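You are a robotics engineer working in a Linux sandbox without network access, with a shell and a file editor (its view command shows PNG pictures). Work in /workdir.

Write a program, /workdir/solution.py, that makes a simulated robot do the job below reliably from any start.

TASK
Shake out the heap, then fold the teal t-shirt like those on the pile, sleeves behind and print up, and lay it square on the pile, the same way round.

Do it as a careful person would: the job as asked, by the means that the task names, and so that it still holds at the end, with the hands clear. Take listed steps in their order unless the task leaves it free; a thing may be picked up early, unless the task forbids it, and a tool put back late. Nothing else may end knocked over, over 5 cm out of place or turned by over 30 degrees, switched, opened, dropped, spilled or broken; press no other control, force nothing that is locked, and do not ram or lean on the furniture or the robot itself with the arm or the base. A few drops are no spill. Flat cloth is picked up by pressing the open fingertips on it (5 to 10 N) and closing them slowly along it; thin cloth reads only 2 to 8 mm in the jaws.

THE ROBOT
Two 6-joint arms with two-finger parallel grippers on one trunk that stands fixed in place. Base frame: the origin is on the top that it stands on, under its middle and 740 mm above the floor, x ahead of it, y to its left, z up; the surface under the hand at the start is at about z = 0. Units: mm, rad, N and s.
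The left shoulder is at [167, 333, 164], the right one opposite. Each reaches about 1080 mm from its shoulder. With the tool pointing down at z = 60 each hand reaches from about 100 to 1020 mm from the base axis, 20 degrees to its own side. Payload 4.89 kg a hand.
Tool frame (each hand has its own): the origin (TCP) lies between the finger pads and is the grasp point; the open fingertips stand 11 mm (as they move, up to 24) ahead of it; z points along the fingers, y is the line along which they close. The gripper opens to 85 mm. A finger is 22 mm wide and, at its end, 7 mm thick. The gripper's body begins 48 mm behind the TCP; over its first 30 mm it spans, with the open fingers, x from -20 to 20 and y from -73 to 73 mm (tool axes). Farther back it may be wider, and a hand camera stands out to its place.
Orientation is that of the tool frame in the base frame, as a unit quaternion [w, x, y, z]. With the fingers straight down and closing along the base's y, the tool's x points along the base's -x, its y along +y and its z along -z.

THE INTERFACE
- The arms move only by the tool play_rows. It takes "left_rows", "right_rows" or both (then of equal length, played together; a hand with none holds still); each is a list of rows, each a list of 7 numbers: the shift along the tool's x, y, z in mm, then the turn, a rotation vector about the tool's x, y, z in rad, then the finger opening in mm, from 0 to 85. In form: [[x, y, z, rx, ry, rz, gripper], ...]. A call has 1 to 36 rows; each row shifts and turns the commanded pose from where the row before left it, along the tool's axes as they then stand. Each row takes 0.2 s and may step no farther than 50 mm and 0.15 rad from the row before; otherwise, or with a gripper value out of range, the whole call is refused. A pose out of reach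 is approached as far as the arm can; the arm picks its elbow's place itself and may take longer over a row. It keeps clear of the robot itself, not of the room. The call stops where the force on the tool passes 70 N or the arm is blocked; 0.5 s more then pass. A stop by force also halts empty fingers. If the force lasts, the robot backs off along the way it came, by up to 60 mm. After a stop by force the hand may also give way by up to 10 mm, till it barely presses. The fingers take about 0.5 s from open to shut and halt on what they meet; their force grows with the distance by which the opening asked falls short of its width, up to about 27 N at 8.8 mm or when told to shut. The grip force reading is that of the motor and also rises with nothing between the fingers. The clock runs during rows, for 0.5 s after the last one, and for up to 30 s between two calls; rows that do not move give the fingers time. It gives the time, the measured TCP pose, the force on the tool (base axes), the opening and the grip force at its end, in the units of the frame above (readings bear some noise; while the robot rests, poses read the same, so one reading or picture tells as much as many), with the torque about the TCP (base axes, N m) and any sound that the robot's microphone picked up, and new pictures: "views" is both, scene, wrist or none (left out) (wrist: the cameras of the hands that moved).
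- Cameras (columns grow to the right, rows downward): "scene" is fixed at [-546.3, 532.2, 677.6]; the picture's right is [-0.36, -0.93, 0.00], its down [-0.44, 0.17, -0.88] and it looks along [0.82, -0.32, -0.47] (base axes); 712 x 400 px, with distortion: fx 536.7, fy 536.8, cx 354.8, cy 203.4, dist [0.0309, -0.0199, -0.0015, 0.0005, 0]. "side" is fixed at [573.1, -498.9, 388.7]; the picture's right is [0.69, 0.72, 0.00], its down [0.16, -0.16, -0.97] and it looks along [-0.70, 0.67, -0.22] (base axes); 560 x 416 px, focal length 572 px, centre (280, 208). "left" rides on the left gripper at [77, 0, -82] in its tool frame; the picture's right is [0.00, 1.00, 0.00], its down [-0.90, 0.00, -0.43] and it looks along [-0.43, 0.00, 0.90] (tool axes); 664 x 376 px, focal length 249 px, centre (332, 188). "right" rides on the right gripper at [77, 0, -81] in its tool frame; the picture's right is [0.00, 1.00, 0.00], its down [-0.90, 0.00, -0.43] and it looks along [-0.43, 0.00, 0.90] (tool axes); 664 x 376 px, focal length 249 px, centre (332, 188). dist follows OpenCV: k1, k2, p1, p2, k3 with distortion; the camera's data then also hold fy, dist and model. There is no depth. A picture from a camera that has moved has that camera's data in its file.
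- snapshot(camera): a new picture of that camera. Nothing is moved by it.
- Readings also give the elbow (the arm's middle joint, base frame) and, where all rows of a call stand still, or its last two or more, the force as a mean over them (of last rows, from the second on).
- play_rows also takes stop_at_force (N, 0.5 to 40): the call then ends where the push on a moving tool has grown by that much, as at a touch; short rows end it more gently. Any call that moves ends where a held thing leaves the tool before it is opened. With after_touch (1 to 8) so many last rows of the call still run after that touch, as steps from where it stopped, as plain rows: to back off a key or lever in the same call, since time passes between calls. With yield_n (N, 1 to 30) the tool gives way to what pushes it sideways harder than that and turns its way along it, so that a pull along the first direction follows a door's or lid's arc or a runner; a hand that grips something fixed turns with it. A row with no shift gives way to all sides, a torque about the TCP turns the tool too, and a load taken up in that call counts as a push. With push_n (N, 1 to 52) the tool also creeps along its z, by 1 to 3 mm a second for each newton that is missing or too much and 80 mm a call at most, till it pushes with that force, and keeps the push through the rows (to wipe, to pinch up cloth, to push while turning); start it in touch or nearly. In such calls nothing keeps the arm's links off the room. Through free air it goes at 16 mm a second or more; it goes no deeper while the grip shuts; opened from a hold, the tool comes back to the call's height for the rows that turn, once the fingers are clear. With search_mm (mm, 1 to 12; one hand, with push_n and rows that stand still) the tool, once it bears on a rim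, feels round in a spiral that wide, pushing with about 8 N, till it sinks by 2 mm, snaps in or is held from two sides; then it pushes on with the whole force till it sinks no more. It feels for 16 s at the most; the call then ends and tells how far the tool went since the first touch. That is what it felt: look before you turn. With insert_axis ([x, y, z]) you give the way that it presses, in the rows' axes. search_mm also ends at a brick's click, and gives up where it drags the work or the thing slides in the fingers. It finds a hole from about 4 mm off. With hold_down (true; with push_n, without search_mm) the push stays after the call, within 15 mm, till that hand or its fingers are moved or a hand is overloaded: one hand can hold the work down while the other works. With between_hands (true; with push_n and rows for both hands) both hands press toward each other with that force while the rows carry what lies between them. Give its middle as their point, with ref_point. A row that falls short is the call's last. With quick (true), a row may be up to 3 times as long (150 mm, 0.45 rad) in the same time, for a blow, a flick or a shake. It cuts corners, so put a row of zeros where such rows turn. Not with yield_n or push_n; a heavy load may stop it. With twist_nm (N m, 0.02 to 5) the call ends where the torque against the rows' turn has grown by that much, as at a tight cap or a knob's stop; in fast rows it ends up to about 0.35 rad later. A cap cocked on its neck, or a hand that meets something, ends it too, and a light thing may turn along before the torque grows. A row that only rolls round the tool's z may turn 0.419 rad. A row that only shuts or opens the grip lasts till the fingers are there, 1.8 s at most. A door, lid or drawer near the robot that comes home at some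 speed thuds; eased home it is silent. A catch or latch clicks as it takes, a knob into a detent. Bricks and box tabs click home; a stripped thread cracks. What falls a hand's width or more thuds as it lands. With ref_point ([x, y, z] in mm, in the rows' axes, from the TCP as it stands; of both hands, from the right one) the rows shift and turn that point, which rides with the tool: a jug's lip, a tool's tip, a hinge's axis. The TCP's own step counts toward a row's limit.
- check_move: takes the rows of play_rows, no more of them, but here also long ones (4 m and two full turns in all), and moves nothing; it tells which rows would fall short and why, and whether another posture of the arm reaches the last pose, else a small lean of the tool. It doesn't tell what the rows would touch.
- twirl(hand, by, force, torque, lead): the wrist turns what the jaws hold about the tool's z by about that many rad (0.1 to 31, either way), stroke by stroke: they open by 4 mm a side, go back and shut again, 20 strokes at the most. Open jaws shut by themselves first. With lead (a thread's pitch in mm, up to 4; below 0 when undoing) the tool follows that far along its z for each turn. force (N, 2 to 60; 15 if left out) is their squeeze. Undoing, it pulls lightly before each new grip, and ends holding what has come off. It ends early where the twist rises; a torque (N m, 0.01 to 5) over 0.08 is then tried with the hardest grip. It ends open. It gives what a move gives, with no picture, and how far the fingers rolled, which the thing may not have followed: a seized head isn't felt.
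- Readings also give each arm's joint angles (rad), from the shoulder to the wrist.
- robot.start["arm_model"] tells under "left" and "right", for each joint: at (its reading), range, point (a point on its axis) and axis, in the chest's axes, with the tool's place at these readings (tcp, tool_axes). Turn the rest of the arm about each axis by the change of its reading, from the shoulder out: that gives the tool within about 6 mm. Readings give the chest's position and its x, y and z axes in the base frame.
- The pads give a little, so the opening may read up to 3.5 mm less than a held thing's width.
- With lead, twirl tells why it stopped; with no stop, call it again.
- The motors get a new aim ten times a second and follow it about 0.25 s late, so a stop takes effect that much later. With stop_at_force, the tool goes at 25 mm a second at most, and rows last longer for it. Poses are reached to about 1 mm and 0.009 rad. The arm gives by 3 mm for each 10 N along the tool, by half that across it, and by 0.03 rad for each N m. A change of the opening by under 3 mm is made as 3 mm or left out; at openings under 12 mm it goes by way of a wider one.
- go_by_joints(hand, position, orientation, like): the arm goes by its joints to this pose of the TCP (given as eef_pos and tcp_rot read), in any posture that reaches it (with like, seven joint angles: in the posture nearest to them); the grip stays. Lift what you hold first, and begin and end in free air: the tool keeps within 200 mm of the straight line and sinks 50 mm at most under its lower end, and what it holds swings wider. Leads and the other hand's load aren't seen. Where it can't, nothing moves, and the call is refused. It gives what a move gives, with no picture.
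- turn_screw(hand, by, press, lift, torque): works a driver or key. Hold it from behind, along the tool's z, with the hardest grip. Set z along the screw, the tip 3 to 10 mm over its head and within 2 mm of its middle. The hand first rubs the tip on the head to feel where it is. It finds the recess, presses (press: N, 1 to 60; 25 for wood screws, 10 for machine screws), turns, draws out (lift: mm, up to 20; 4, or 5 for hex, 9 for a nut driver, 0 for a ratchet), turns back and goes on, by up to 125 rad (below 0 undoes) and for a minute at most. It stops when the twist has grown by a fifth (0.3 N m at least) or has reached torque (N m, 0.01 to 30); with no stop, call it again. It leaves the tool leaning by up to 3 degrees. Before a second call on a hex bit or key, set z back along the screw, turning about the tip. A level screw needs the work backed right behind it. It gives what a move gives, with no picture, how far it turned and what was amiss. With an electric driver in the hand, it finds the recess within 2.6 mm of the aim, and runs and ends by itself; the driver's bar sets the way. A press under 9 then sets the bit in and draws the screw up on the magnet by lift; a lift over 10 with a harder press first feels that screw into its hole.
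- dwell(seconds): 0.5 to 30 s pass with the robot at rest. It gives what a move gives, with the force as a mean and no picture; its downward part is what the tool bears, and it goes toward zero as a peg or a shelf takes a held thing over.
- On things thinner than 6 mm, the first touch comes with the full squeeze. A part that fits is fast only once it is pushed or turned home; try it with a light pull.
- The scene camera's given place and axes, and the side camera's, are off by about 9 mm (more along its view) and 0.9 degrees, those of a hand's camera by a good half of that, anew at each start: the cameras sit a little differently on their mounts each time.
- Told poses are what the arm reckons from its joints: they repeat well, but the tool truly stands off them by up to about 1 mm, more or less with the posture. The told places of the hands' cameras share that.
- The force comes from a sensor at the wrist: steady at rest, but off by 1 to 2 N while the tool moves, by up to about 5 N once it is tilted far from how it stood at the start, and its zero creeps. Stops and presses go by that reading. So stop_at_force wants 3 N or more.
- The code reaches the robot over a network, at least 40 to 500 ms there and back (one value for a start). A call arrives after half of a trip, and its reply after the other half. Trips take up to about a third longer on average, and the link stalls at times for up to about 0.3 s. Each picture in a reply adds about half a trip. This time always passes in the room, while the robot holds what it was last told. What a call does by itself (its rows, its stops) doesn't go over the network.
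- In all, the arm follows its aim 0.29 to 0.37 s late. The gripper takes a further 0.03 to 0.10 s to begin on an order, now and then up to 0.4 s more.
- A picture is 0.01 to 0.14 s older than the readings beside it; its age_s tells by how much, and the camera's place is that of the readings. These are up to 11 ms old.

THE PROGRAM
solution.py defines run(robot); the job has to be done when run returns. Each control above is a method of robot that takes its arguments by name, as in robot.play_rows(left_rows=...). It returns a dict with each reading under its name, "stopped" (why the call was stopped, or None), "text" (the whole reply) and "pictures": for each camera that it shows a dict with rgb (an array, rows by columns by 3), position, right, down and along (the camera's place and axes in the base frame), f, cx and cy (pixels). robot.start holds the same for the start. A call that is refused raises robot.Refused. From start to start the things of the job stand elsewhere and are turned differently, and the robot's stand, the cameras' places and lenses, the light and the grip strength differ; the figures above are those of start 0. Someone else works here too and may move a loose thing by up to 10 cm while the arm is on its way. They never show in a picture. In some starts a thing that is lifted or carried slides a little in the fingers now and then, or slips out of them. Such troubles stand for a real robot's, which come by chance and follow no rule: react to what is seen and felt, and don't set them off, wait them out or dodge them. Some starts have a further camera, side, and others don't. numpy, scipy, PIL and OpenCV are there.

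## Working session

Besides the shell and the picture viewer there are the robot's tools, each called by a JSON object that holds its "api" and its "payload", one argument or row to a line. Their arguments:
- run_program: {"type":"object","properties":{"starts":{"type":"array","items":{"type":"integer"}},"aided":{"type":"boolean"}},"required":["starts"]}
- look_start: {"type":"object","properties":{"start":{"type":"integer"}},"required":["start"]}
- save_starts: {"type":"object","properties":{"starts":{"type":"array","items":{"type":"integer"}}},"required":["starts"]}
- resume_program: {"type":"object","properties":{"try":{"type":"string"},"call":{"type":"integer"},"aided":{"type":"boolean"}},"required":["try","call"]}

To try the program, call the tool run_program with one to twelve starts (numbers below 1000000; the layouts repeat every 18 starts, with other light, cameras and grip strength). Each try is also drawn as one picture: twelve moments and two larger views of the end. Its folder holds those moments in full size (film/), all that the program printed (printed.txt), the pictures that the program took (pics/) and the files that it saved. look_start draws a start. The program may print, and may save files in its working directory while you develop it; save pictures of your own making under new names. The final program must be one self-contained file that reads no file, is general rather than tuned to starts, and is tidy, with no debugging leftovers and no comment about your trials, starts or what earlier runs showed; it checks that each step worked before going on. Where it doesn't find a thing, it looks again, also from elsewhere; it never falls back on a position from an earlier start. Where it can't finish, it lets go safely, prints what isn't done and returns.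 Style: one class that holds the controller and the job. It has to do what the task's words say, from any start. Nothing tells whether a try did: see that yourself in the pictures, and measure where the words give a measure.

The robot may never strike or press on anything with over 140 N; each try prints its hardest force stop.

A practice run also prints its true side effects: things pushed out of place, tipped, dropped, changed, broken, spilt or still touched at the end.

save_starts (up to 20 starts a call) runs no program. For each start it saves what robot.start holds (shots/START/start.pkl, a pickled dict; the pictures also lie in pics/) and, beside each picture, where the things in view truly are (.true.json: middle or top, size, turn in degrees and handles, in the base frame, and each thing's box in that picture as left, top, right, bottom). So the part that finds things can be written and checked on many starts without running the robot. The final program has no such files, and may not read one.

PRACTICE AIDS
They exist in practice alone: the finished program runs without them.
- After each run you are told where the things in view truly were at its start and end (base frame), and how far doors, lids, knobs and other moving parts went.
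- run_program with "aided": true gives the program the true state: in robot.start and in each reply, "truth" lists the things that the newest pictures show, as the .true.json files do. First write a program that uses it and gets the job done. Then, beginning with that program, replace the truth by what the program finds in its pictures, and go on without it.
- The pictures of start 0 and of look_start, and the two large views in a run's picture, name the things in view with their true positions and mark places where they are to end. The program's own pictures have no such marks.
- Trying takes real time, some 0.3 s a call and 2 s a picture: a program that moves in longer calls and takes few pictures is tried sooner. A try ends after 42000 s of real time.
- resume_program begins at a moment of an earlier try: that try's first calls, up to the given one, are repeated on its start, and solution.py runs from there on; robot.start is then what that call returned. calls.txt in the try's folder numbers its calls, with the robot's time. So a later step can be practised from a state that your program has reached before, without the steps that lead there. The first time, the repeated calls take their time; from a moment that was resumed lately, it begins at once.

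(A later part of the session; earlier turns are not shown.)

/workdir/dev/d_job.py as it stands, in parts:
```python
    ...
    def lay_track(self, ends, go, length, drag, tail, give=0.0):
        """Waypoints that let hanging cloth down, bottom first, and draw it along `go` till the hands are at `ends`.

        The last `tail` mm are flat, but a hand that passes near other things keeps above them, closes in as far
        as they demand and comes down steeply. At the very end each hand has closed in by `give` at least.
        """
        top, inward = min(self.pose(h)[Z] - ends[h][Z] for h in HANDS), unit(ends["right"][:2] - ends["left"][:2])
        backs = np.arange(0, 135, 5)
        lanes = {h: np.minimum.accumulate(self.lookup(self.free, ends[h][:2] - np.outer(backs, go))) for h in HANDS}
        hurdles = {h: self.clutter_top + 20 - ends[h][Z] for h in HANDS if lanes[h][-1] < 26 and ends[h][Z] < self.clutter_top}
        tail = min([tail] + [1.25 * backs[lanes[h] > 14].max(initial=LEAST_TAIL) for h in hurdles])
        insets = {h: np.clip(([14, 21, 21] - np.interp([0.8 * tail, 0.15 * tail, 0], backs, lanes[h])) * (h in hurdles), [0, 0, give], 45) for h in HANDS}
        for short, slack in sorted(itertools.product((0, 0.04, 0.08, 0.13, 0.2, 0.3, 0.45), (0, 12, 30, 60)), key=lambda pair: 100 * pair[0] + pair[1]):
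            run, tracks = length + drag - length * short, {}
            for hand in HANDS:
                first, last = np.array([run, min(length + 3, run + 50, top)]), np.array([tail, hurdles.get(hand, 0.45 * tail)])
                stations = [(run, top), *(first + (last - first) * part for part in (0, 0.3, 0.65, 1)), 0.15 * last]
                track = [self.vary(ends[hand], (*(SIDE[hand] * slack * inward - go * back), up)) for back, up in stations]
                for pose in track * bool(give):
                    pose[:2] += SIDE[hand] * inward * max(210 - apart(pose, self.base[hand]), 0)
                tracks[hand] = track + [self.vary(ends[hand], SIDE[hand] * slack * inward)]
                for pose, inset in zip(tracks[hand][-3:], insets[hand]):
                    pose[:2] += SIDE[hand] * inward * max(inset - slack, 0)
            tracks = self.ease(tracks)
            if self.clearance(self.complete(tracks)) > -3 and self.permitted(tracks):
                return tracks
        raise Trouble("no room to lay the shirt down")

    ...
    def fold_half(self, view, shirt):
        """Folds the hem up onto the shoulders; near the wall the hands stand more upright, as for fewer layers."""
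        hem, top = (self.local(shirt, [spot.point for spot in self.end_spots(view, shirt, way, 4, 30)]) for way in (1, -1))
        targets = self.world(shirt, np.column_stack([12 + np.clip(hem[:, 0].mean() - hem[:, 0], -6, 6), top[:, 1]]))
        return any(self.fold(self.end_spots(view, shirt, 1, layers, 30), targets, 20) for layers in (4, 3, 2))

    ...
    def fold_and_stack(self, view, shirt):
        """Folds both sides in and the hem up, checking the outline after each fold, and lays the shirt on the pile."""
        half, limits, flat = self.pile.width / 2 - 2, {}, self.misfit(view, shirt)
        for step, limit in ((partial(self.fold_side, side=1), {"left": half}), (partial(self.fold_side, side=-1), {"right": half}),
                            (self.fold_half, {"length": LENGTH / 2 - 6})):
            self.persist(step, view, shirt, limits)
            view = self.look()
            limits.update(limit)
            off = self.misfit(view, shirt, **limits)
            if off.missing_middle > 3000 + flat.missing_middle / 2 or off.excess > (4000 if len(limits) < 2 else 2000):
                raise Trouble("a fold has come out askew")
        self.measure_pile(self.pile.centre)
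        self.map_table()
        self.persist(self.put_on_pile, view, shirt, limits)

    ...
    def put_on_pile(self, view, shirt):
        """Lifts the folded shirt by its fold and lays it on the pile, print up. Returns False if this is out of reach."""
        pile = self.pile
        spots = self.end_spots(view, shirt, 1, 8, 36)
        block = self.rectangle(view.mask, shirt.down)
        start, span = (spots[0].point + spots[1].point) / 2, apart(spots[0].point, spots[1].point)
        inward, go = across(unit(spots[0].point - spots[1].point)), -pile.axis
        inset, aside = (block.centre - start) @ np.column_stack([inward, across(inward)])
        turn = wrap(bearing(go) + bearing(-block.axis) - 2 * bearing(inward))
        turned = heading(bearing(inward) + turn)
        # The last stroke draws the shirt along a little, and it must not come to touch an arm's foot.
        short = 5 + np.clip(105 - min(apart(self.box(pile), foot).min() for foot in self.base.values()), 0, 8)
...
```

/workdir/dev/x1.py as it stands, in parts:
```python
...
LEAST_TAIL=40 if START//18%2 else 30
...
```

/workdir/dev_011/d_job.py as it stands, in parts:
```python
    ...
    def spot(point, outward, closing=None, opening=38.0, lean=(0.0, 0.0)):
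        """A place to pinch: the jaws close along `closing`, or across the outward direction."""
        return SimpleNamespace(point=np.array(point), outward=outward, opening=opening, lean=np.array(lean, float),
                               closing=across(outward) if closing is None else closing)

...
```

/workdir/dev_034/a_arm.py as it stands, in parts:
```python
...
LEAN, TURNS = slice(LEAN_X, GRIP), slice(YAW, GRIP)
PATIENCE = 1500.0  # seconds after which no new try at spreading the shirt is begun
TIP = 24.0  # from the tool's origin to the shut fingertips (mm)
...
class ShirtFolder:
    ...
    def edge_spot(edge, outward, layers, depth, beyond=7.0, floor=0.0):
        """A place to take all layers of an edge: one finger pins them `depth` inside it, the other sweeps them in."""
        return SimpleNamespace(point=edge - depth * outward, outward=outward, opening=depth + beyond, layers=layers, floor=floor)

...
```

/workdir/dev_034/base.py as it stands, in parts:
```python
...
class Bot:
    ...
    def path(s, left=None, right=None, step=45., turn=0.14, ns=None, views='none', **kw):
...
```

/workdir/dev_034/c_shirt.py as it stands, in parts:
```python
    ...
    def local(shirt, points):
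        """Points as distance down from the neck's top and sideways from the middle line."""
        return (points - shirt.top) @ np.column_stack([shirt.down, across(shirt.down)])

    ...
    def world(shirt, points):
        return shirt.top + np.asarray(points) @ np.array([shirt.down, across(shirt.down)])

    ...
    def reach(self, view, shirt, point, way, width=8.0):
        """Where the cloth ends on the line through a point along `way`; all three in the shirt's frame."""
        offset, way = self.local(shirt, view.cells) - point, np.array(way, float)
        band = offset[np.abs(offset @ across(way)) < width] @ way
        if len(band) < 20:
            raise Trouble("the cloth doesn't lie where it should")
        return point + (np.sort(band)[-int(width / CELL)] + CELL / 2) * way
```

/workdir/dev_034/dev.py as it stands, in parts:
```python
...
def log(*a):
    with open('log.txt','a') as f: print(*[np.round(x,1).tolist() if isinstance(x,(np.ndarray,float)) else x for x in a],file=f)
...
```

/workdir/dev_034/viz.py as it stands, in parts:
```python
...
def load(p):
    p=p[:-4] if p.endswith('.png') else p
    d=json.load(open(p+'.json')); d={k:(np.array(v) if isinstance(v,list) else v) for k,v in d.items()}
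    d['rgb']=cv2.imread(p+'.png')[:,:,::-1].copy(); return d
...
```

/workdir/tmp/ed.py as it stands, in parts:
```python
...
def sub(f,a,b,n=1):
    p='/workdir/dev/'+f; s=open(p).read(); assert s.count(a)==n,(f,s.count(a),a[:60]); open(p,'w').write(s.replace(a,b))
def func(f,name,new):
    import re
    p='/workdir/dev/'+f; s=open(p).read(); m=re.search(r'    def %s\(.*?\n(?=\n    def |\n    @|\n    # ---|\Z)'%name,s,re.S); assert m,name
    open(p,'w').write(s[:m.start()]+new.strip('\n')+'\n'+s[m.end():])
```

```bash
cd /workdir; for s in 180 198 234 252 270 216; do grep -E '^dump .* half$' runs/035_start$s/log.txt | head -1 | awk -v s=$s '{printf "035:%s:%d,%d ",s,$2-1,$2}'; done > tmp/a.txt; cat tmp/a.txt; U1=520 RES=1.6 COLS=4 python3 dev/sh.py $(cat tmp/a.txt); for s in 180 198 252 216; do grep -A13 '>> fold_half' runs/035_start$s/log.txt | grep -A11 PINCH | sed 's/ M\[[^]]*\]//g' | cut -c1-200; done
```

```text
035:180:15,16 035:198:10,11 035:234:14,15 035:252:10,11 035:270:10,11 035:216:11,12 PINCH ('left', [617, 175, 0, -96, 0, 0, 0]) ('right', [596, 43, 0, 84, 0, 0, 0])
#206 t=368.6 w=4128  l:[636.4,172.2,24,-96.1,-4.8,0.3] F[-0.8,-0.7,0.9] g37.8 r:[612.4,41.9,23.4,83.9,-5.1,0.7] F[-0.6,-0.1,0.9] g38.1
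   T [[629,123,13],[616,89,18],[267,169,18],[326,202,18]] [169,157,2] 0.5 46.0
#207 t=370.4 w=4137  l:[635.4,173.4,1.7,-96.1,-4.8,0.4] F[-1.1,-0.5,2.3] g37.8 r:[613.8,41.2,1.2,83.9,-4.7,0.4] F[-0.9,-0.4,2.5] g38.1
   T [[630,123,13],[617,92,17],[267,169,18],[326,202,18]] [169,157,2] 0.5 46.0
#208 t=372.7 w=4165  l:[622.8,173.2,3.2,-96,-12.8,1.5] F[-0.4,-2,7.4] g3.5 r:[600.6,42.6,2.8,84,-12.8,1.6] F[1.3,0.4,6.9] g4.8
   T [[627,120,21],[611,93,24],[273,167,19],[332,200,18]] [174,156,2] 0.5 45.0
#209 t=377.0 w=4216  l:[168.3,237.2,18,-87.1,1.9,12.6] F[0.2,-4.1,2.1] g3.5 r:[159.9,81.8,20,64.1,6.5,5.3] F[0.1,3.3,0.4] g4.8
   T [[134,192,21],[142,107,12],[259,172,14],[315,209,15]] [167,157,2] 0.2 43.0
#210 t=378.8 w=4235  l:[152.4,240.3,62.8,-86.8,1.8,13.0] F[-0.2,-0.7,0.5] g29.4 r:[144.9,83.8,64.8,64,6.2,5.0] F[-0.5,-0.5,0.3] g30.7
   T [[129,181,2],[138,112,2],[260,171,15],[316,208,15]] [167,156,2] 0.3 42.0
PINCH ('left', [631, 172, 0, -98, 0, 0, 0]) ('right', [609, 37, 0, 82, 0, 0, 0])
#135 t=244.8 w=2498  l:[650,168.4,24.7,-98.3,-4.8,0.5] F[-0.4,-0.7,0.5] g38.1 r:[629.2,37.5,25.9,82.1,-4.6,1.0] F[-0.2,0.4,0.1] g38.1
   T [[647,120,16],[632,84,13],[290,205,37],[335,195,17]] [186,169,2] 0.5 39.0
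#136 t=246.6 w=2515  l:[650,168.9,2.3,-98.4,-4.7,0.7] F[0.4,-1.3,2.2] g38.1 r:[628,34.3,1.3,81.5,-4.8,0.6] F[0.5,0.1,1.7] g38.5
   T [[647,119,16],[632,82,13],[290,205,37],[335,195,17]] [186,169,2] 0.5 39.0
#137 t=248.9 w=2558  l:[636.6,171.6,3.7,-98.3,-12.5,2.0] F[1.5,-1.8,6.4] g3.7 r:[614.4,37.9,3.3,81.8,-12.5,2.1] F[0.8,1.6,6.1] g3.3
   T [[637,120,27],[623,83,20],[294,204,37],[340,194,17]] [189,169,2] 0.5 39.0
#138 t=253.5 w=2646  l:[192.7,244.6,19.9,-70.7,3.7,12.9] F[0.9,-2.8,1.2] g3.7 r:[173.5,97.7,19.9,91.3,7.4,5.3] F[1.3,1.3,0.4] g3.3
   T [[162,211,10],[162,128,11],[253,217,24],[313,207,16]] [173,165,2] 0.2 39.0
#139 t=255.3 w=2675  l:[176.4,247.5,65.5,-70.7,3.7,12.7] F[1.1,-1.7,-0.6] g29.6 r:[157.4,99.7,65.9,91.3,7.4,5.3] F[0.2,-0.3,-0.1] g29.2
   T [[156,204,2],[160,125,10],[255,216,25],[314,206,16]] [172,165,2] 0.3 75.0
PINCH ('left', [623, 182, 0, -95, 0, 0, 0]) ('right', [605, 41, 0, 85, 0, 0, 0])
#141 t=241.9 w=2632  l:[639.1,181.9,23.2,-94.7,-5.2,0.4] F[0,0.1,0.3] g37.5 r:[622.8,37.9,24.3,85.4,-4.9,0.1] F[-0.4,-0.9,-0.4] g37.3
   T [[642,128,18],[623,85,13],[325,74,34],[309,185,19]] [177,145,3] 0.5 47.0
#142 t=243.7 w=2647  l:[642.2,181.3,1.5,-94.5,-4.9,0.4] F[-0.2,0,1.5] g37.5 r:[623.3,39.9,1.4,85.5,-4.6,0.6] F[-0.8,0.3,2.6] g37.5
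   T [[642,127,18],[623,86,12],[325,74,34],[309,185,19]] [177,145,3] 0.5 47.0
#143 t=246.0 w=2690  l:[628.2,181.3,3.3,-94.6,-12.6,1.2] F[1.3,-2,6.7] g4.1 r:[610.9,41.6,3.6,84.9,-12.9,1.2] F[0.4,0.9,7.9] g4.3
   T [[642,130,29],[623,84,16],[329,72,34],[313,184,19]] [180,145,3] 0.5 47.0
#144 t=250.4 w=2769  l:[175.2,227.4,17.7,-90.6,7.1,12.4] F[0.1,-3.2,0.0] g4.1 r:[167.7,58.3,18.1,94.2,10.5,6.9] F[-0.4,3,0.0] g3.5
   T [[146,187,11],[152,92,8],[283,83,24],[279,191,12]] [164,142,2] 0.3 39.0
#145 t=252.2 w=2798  l:[159.3,229.1,64.3,-90.1,6.7,12.7] F[-0.1,0.2,-0.5] g30.0 r:[152.1,59.3,64.6,94.2,10.2,6.7] F[-2.2,-0.5,-0.2] g30.0
   T [[146,185,20],[153,98,5],[284,83,23],[279,191,11]] [164,141,2] 0.3 71.0
PINCH ('left', [626, 176, 0, -98, 0, 0, 0]) ('right', [607, 36, 0, 82, 0, 0, 0])
#157 t=290.6 w=3073  l:[645,174.8,23.9,-97.6,-4.8,1.0] F[-0.3,-0.1,0.0] g37.6 r:[626.7,33.6,25.3,82.5,-4.8,0.6] F[-0.6,0.2,0.1] g36.9
   T [[641,131,10],[628,83,18],[317,95,22],[243,168,15]] [179,162,2] 0.5 37.0
#158 t=292.3 w=3091  l:[644.6,173.7,1.9,-97.6,-4.9,0.6] F[0.3,-0.2,1.9] g37.6 r:[625.7,33.9,1.4,82.5,-4.7,0.6] F[-0.4,-0.2,2.6] g37.2
   T [[640,130,10],[629,84,18],[317,95,22],[243,167,15]] [179,162,2] 0.5 37.0
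#159 t=294.6 w=3133  l:[631.1,174.8,3.4,-97.6,-12.6,1.6] F[0.4,-1.5,6.8] g4.8 r:[612.3,35.8,3.2,82.3,-12.7,1.7] F[0.2,1.4,6.3] g4.4
   T [[639,132,15],[629,91,26],[320,94,22],[245,168,15]] [181,162,2] 0.5 37.0
#160 t=299.0 w=3215  l:[186.7,237,17.6,-106.1,0.9,9.6] F[0.2,-1.3,0.2] g4.4 r:[165.9,82.9,18.2,76.7,5.6,-1.9] F[-0.4,0.7,0.0] g4.0
   T [[168,191,16],[172,92,4],[288,97,15],[234,166,10]] [173,162,2] 0.2 38.0
#161 t=300.7 w=3257  l:[170.8,239.6,63.1,-106,0.7,9.6] F[0,-0.5,-1.1] g30.4 r:[149.6,83.8,64.4,76.7,5.6,-1.5] F[-0.6,-0.5,-0.4] g30.0
   T [[164,197,5],[174,93,6],[290,97,15],[236,166,10]] [173,162,2] 0.3 73.0
```

View /workdir/tmp/m.png

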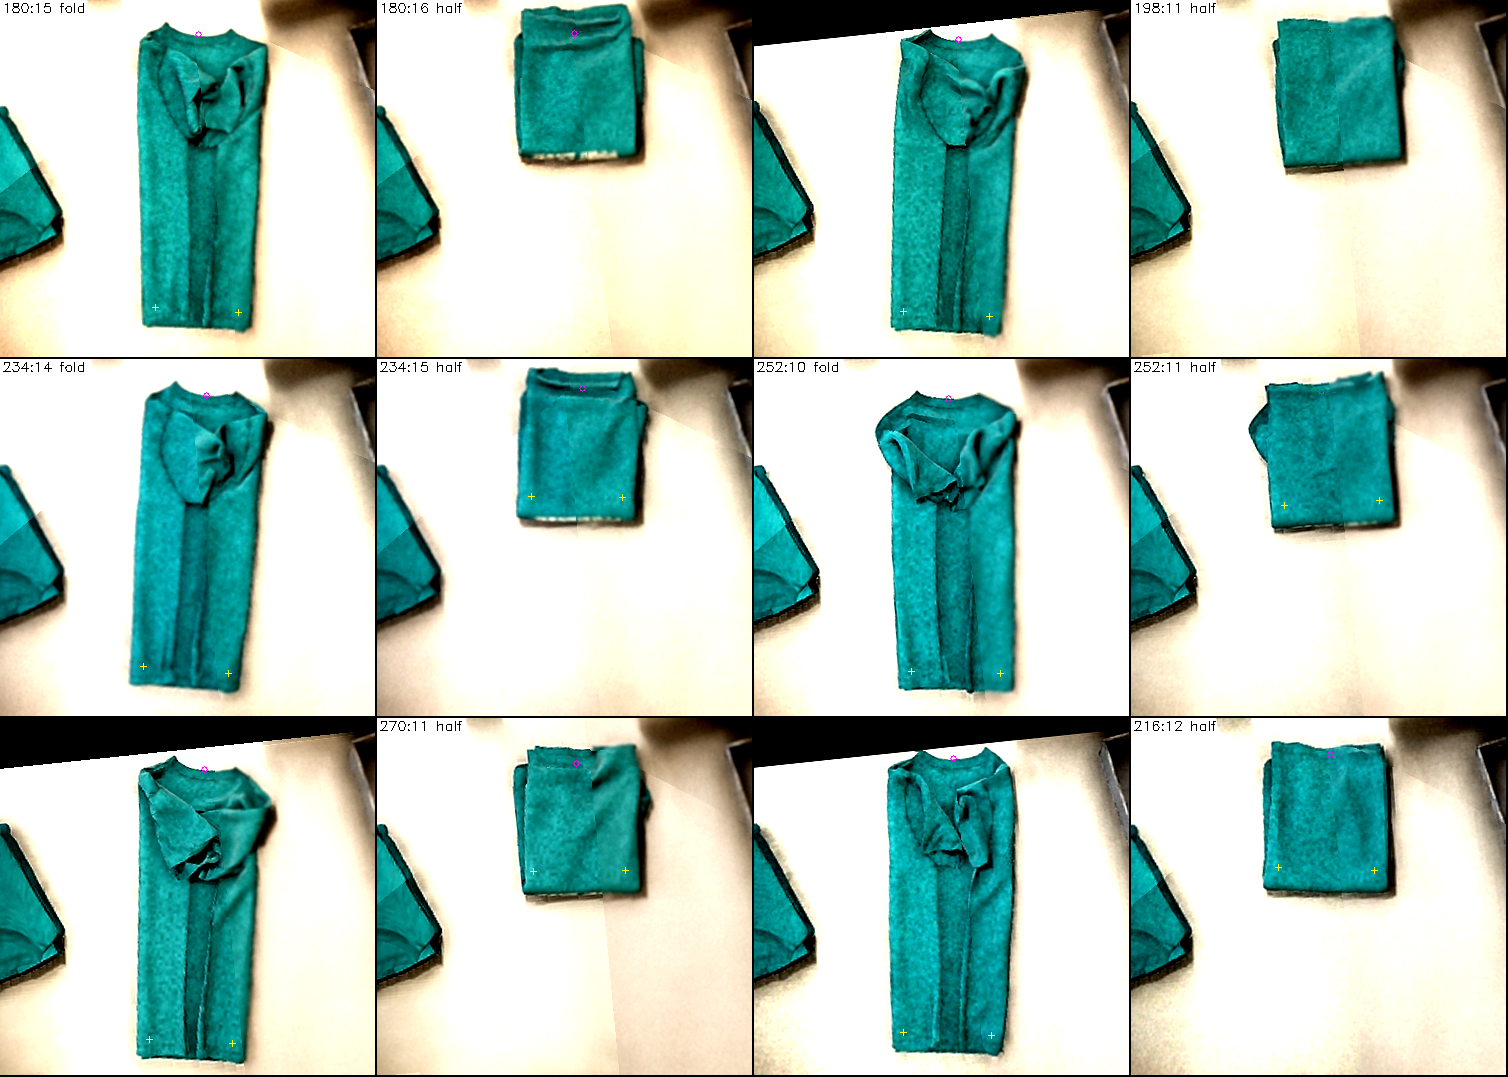

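```bash
cd /workdir; python3 dev/ends.py 035; cp tmp/m.png tmp/m1.png; PAD=1 XR="(60,790)" YR="(-290,500)" python3 dev/looks.py tmp/m.png 7 3.6 runs/035_start144:3,4,5,6,7,8,9,10,11,12,13,14,15,16,17 runs/035_start154:2,3,4,5,6,7,8,9,10,11,12,13,14,15 runs/035_start198:12,13,14,15,16,17; ls -la tmp/m.png tmp/m1.png
```

```text
-rw-r--r-- 1 agent agent 2380953 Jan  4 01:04 tmp/m.png
-rw-r--r-- 1 agent agent 1299246 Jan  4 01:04 tmp/m1.png
```

View /workdir/tmp/m1.png

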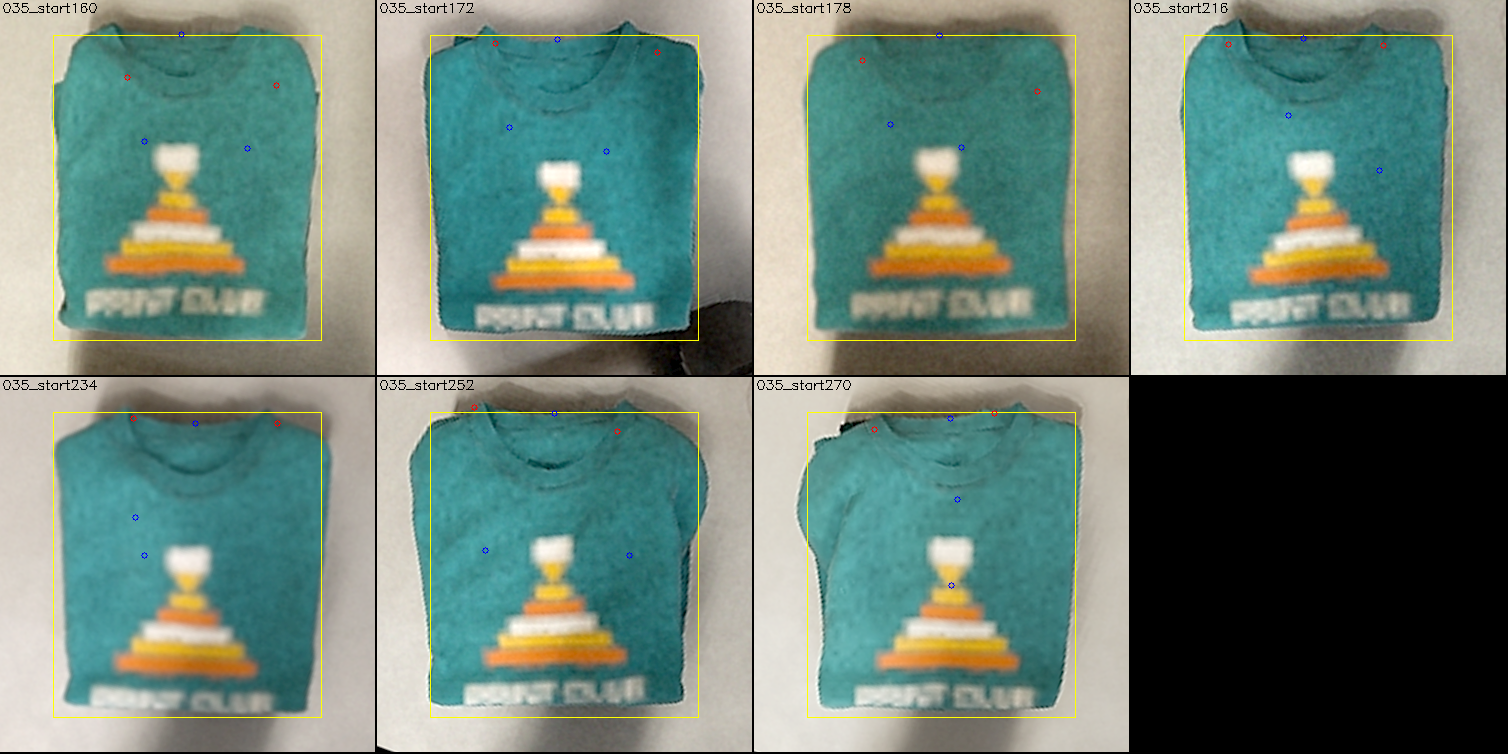

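```bash
cd /workdir; cp tmp/m.png tmp/m2.png; U1=330 RES=1.6 COLS=3 python3 dev/sh.py 035:252:8,9,10 035:270:8,9,10 035:198:8,9,10 035:180:13,14,15 035:234:12,13,14 035:216:9,10,11; for s in 252 270 198 180 234 216; do grep -A13 '>> fold_side' runs/035_start$s/log.txt | grep -E "PINCH" | tr '\n' ' '; echo; done
```

```text
PINCH ('left', [353, 331, 0, -5, 0, 0, 0]) ('right', [636, 261, 0, -5, 13, -1, 0]) PINCH ('right', [317, -66, 0, -17, 21, -6, 0]) ('left', [598, -31, 0, -5, 0, 0, 0]) 
PINCH ('left', [337, 350, 0, -20, -21, 8, 0]) ('right', [655, 239, 0, -8, 13, -2, 0]) PINCH ('right', [293, -83, 0, -20, 21, -8, 0]) ('left', [605, -51, 0, -8, 0, 0, 0]) 
PINCH ('left', [354, 337, 0, -8, 0, 0, 0]) ('right', [649, 248, 0, -8, 13, -2, 0]) PINCH ('right', [269, -89, 0, -20, 21, -8, 0]) ('left', [597, -41, 0, -8, 0, 0, 0]) 
PINCH ('left', [347, 336, 0, -6, 0, 0, 0]) ('right', [629, 255, 0, 174, 13, -1, 0]) PINCH ('right', [253, -92, 0, -18, 21, -7, 0]) ('left', [584, -37, 0, -6, 0, 0, 0]) 
PINCH ('left', [353, 337, 0, -10, 0, 0, 0]) ('right', [634, 233, 0, 170, 22, -4, 0]) PINCH ('right', [251, -92, 0, -22, 20, -8, 0]) ('left', [583, -58, 0, -10, 0, 0, 0]) 
PINCH ('left', [302, 334, 0, -8, -13, 2, 0]) ('right', [647, 248, 0, -8, 13, -2, 0]) PINCH ('right', [310, -65, 0, -20, 21, -7, 0]) ('left', [595, -42, 0, -8, 0, 0, 0]) 
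```

View /workdir/tmp/m.png

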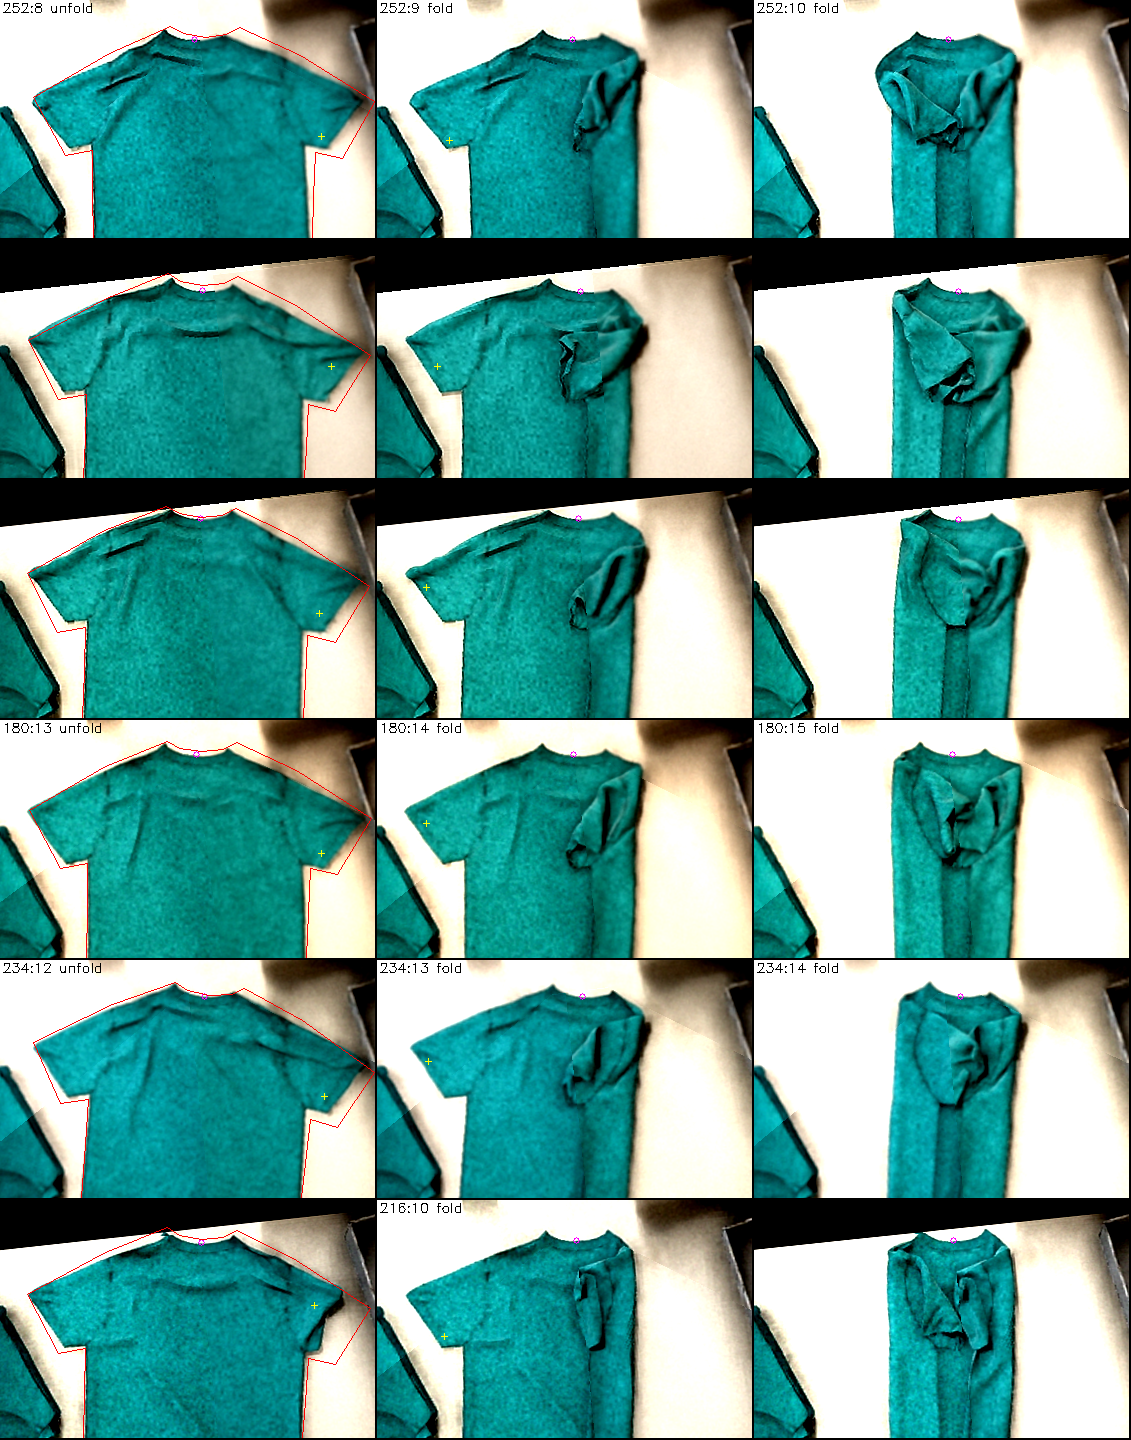

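```bash
cd /workdir; for s in 109 112 123 110 113 108; do grep -E '^dump .* fold$' runs/026_start$s/log.txt | head -1 | awk -v s=$s '{printf "026:%s:%d,%d ",s,$2-1,$2}'; done > tmp/a.txt; U1=330 RES=1.6 COLS=4 python3 dev/sh.py $(cat tmp/a.txt); for s in 109 112 123 110 113 108; do grep -m1 -A12 '>> fold_side' runs/026_start$s/log.txt | grep -E "^#" | tail -2 | head -1 | grep -o ' g[0-9.]*' | tr '\n' ' ';  grep -m1 '^edges' runs/026_start$s/log.txt; done; cat tmp/atsite.py | head -30
```

```text
 g27.6  g28.1 edges [87, 99, 98, 101, 97] [-128, -264, -169, -169, -173]
 g28.7  g28.4 edges [91, 94, 96, 102, 102] [-139, -266, -171, -173, -169]
 g28.1  g28.1 edges [93, 98, 96, 94, 89] [-155, -203, -167, -172, -177]
 g28.9  g28.1 edges [98, 99, 97, 100, 100] [-134, -261, -169, -171, -172]
 g28.0  g28.5 edges [98, 98, 99, 101, 99] [-143, -265, -174, -173, -173]
 g29.1  g28.5 edges [97, 94, 97, 99, 98] [-135, -261, -208, -173, -171]
import sys,glob,pickle,numpy as np,os
sys.path.insert(0,'/workdir/dev'); os.chdir('/workdir/tmp')
exec(''.join(open('/workdir/dev/'+f).read() for f in ('a_arm.py','b_see.py','c_shirt.py','d_job.py')))
import fake
def load(f):
    d=pickle.load(open(f,'rb')); J=ShirtFolder(fake.Fake(int(f.split('start')[1].split('/')[0].split('_')[0])%18)); vars(J).update(d['self']); J.clutter=np.unpackbits(J.clutter)[:GRID_X.size].reshape(GRID_X.shape)>0; J.map_table()
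    pics=[SimpleNamespace(rgb=c['rgb'],f=c['f'],centre=np.array([c['cx'],c['cy']]),place=c['position'],axes=np.column_stack([c['right'],c['down'],c['along']])) for c in d['pics']]
    for i,p in enumerate(pics):
        pair=pics[i//2*2:i//2*2+2]; tz=[(-0.43*q.axes[:,1]+0.9*q.axes[:,2]) for q in pair]; tx=[(-0.9*q.axes[:,1]-0.43*q.axes[:,2]) for q in pair]
        p.shoulders=d['pics'][i].get('shoulders') or [J.skeleton(h,np.array([*(q.place-77*x+106*z),0,*np.degrees(z[:2]),85]))[0][0,[-4,-2]] for h,q,z,x in zip(HANDS,pair,tz,tx)]
    plan=J.merge(pics,skip_hidden=True); J.pics=pics
    return J,J.describe(J.blobs(plan.cloth)[0],plan),d
if __name__=='__main__':
  for r in sys.argv[1:]:
    for dd in sorted(glob.glob(f'/workdir/runs/{r}_start*'),key=lambda d:int(d.split('start')[1])%18):
        L=[l for l in open(dd+'/log.txt') if l.startswith(('run','dump'))]
        for f in sorted(glob.glob(dd+'/look*.pkl')):
            d=pickle.load(open(f,'rb'))
            if not d['label'].startswith('unfold'): continue
            J,v,d=load(f); hem=J.find_hem(v)
            if not hem or not J.at_site(hem): continue
            s=J.find_shirt(v,[hem]); o=J.misfit(v,s); c=J.centred(v,s); k=int(f[-6:-4]); i=[j for j,l in enumerate(L) if l.startswith('dump %d '%k)][0]; run=[l for l in L[:i] if l.startswith('run')][-1].strip()
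            print(dd[-6:].split('t')[-1],'L%d'%(int(dd.split('start')[1])%18),k,J.site.top,round(bearing(J.site.down)),'|',run,'| cuffmid',J.local(J.site,J.world(s,(120,0))).round()-[120,0],'hem',J.local(J.site,J.world(s,(484,0))).round()-[484,0],'mm',o.missing_middle,'top',round(J.local(s,v.rim)[:,0].min()))
```

View /workdir/tmp/m.png

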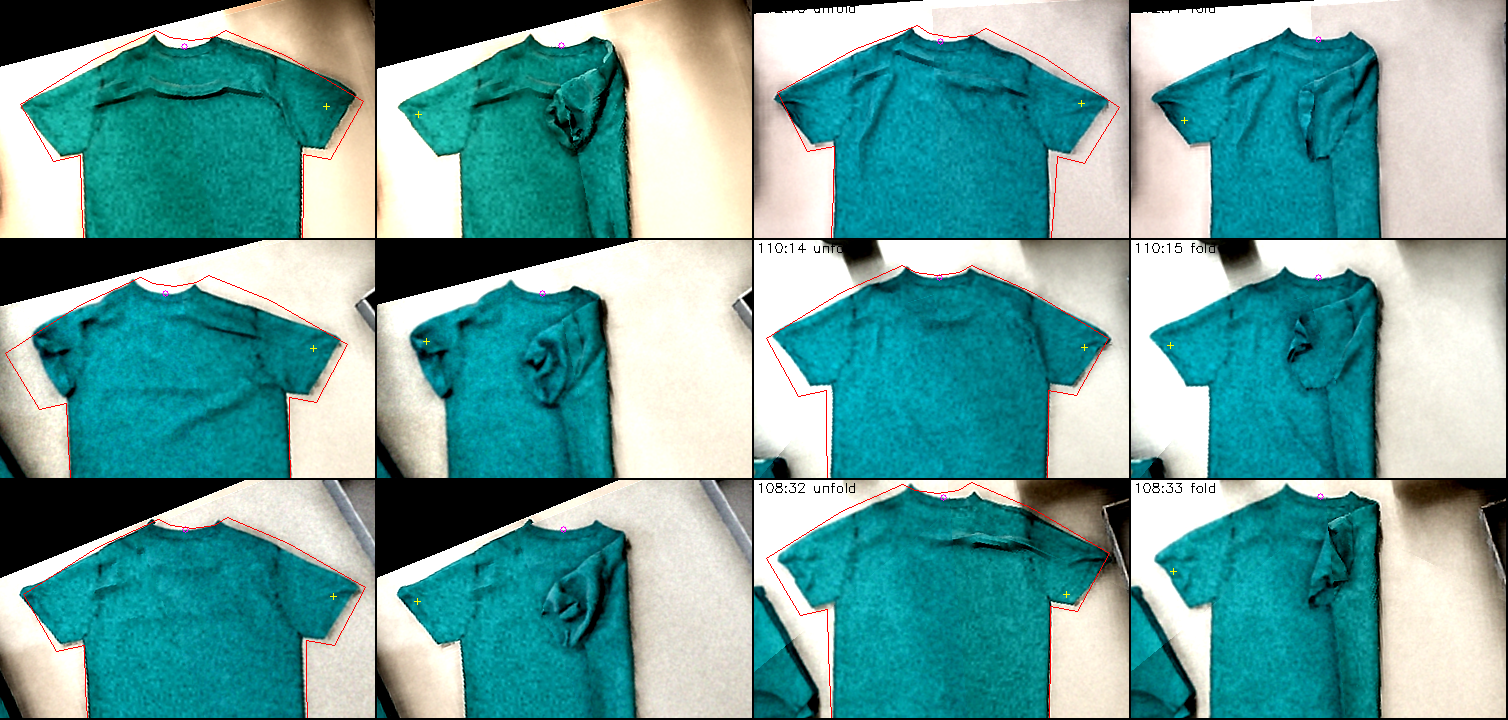

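```bash
cd /workdir; for d in dev_022 dev_023 dev_024 dev_025; do echo == $d; awk '/def fold_side/,/return False|def end_spots/' $d/d_job.py | grep -n "corner_spot" ; done; python3 - <<'E'
import glob,re,numpy as np
for d in sorted(glob.glob('/workdir/runs/02[1-4]_start*')):
    L=open(d+'/log.txt').read().split('\n'); k=0
    for i,l in enumerate(L):
        if l.startswith('dump'): k=l.split()[1]
        if l.startswith('>> fold_side'):
            p=next((x for x in L[i+1:i+8] if x.startswith('PINCH')),None)
            if p:
                g=[eval(x) for x in re.findall(r'\[[^\]]*\]',p)]
                if len(g)==2 and 50<(g[0][3]-g[1][3])%180<130: print(d[-12:],k,p)
E
```

```text
== dev_022
7:            spots.append(self.corner_spot(spots[0], -8, 30))
== dev_023
7:            spots.append(self.corner_spot(spots[0], -8, 30))
== dev_024
7:            spots.append(self.corner_spot(spots[0], -8, 30))
== dev_025
/023_start86 15 PINCH ('left', [333, 407, 0, -14, -13, 3, 0]) ('right', [664, 317, 0, 88, 1, 24, 0])
024_start100 20 PINCH ('left', [176, -146, 0, -30, 0, 0, 0]) ('right', [470, -245, 0, 60, -6, -10, 0])
```

View /workdir/tmp/m2.png

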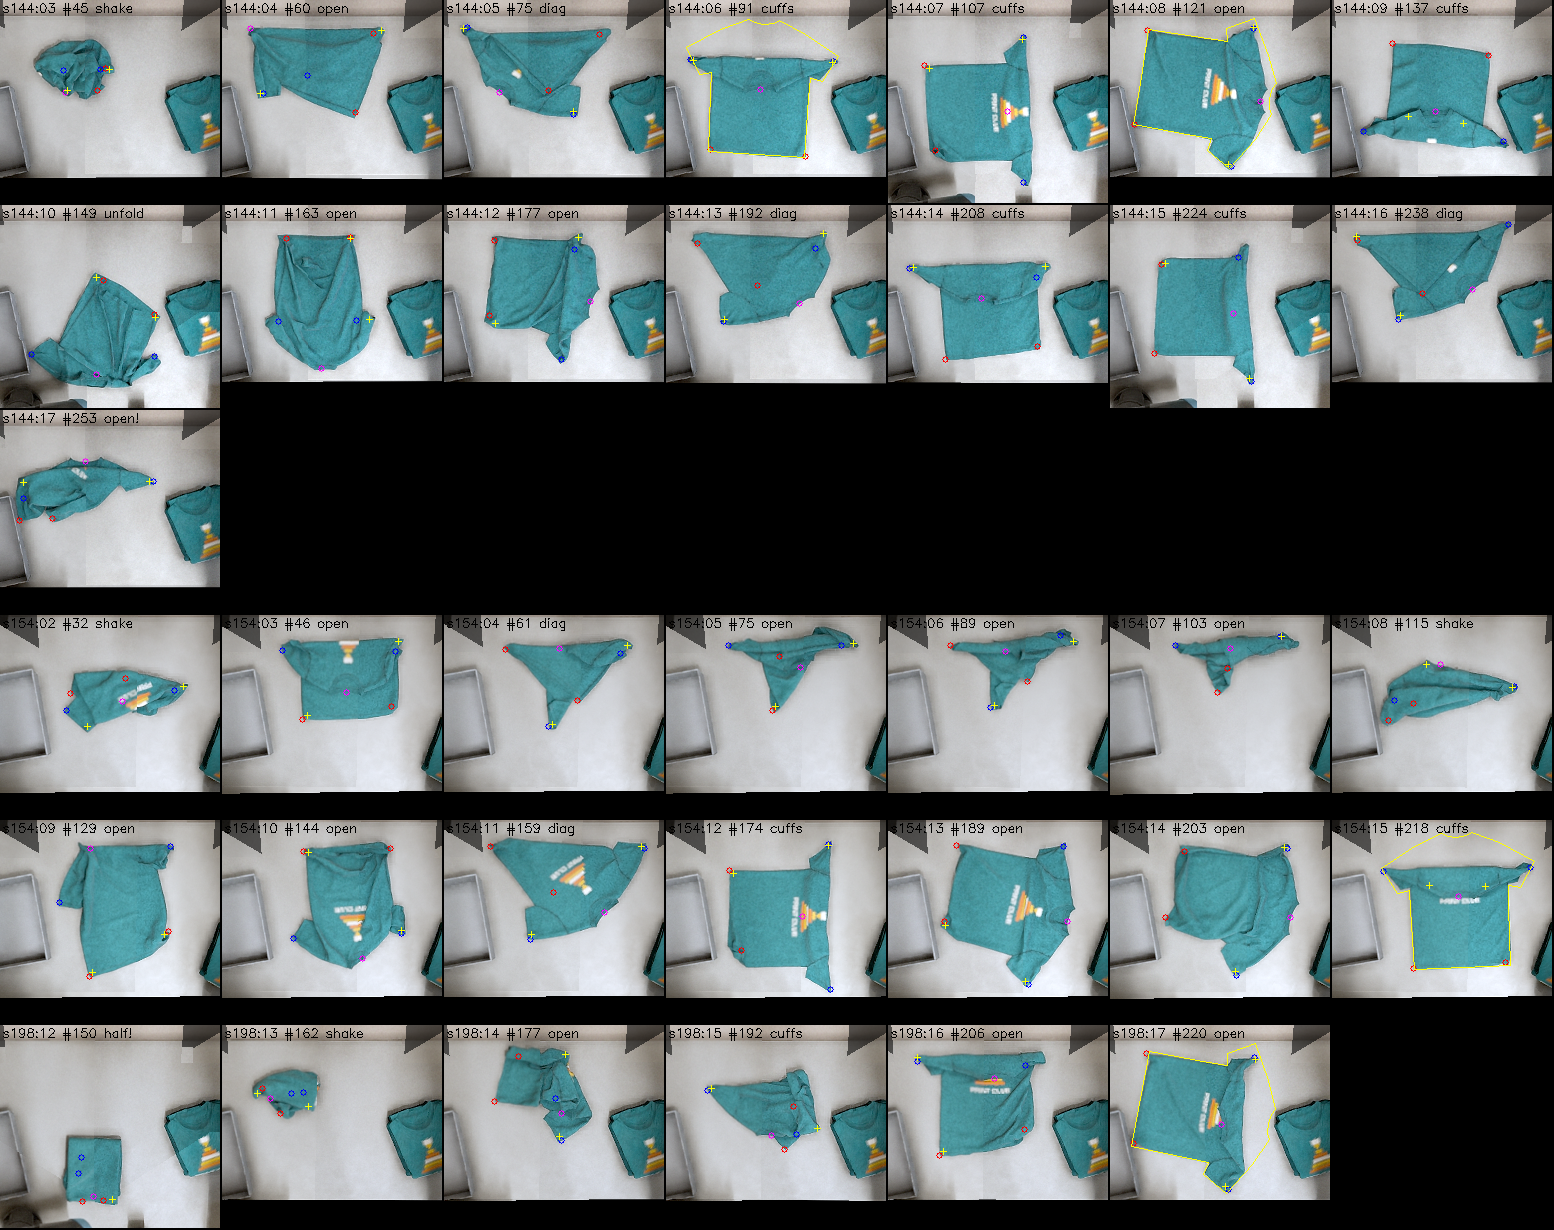

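```bash
cd /workdir; cat dev/x7.py; python3 - <<'E'
import pickle
for s,k in ((252,8),(270,8)):
    print(s,pickle.load(open(f'/workdir/runs/035_start{s}/look{k:02d}.pkl','rb'))['call'])
E
cat > tmp/e3.py <<'E'
import sys; sys.path.insert(0,'/workdir/tmp')
from ed import *
f='d_job.py'
sub(f,'initial=LEAST_TAIL','initial=35')
sub(f,'''        hem, top = (self.local(shirt, [spot.point for spot in self.end_spots(view, shirt, way, 4, 30)]) for way in (1, -1))
        targets = self.world(shirt, np.column_stack([12 + np.clip(hem[:, 0].mean() - hem[:, 0], -6, 6), top[:, 1]]))
''','''        u, v = self.local(shirt, [spot.point for spot in self.end_spots(view, shirt, 4, 30)]).T
        chest = np.mean([self.reach(view, shirt, (150, 0), (0, side), 16)[1] for side in (1, -1)])
        targets = self.world(shirt, np.column_stack([12 + np.clip(u.mean() - u, -6, 6), chest + 1.04 * (v - v.mean())]))
''')
func(f,'end_spots','''
    def end_spots(self, view, shirt, layers, depth):
        """Where to take the folded shirt at the two corners that lie farthest from the collar."""
        u = np.percentile(self.local(shirt, view.cells)[:, 0], 80)
        sides = [self.reach(view, shirt, (u, 0), (0, side), 16)[1] - 24 * side for side in (1, -1)]
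        return [self.edge_spot(self.world(shirt, self.reach(view, shirt, (u, v), (1, 0))), shirt.down, layers, depth) for v in sides]
''')
sub(f,'self.end_spots(view, shirt, 1, layers, 30)','self.end_spots(view, shirt, layers, 30)')
sub(f,'self.end_spots(view, shirt, 1, 8, 36)','self.end_spots(view, shirt, 8, 36)')
sub(f,'LENGTH / 2 - 6}','LENGTH / 2 - 12}')
sub('a_arm.py','PATIENCE = 1500.0','PATIENCE = 2400.0')
E
python3 tmp/e3.py
```

```text
def status(J,tag):
    J.last=[]; J.view_block(J.pile.centre); J.dump('end',lines=[J.box(J.pile)]); J.closeup(tag)
def stroke(J,u,by,force=3):
    p=J.pile; ax=p.axis
    tr={h:[[*(p.centre+u*ax+SIDE[h]*66*across(ax)),p.top+z,bearing(ax)-90*SIDE[h],0,0,14] for z in (42,8)] for h in HANDS}
    tr=J.ease(tr); J.travel({h:t[0] for h,t in tr.items()})
    J.play({h:[J.vary(t[0],z=p.top+8)] for h,t in tr.items()},step=4,turn=8,check=False,stop_at_force=force)
    J.play({h:[J.vary(q,(*(ax*by*k),z)) for k,z in ((0.2,0.5),(1,0.5),(1.03,8),(1.03,40))] for h,q in J.poses().items()},step=16,turn=8,check=False)
def run(robot):
    J=Dev(robot); J.restore('/workdir/runs/026_start113/look13.pkl'); J.grip={h:0 for h in HANDS}; J.gripping=HANDS
    go=-J.pile.axis
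    ends={'left':np.array([292,-273.2,J.pile.top+21,-86.8,*(25*go),0]),'right':np.array([296,-428.4,J.pile.top+21,92.9,*(25*go),0])}
    tracks=J.lay_track(ends,go,205,drag=15,tail=45)
    J.play({h:t[1:] for h,t in tracks.items()},step=42,turn=12)
    J.smooth_off(go); J.let_go(); J.closeup('a'); J.square_up(); J.closeup('b')
    J.park()
252 113
270 114
```

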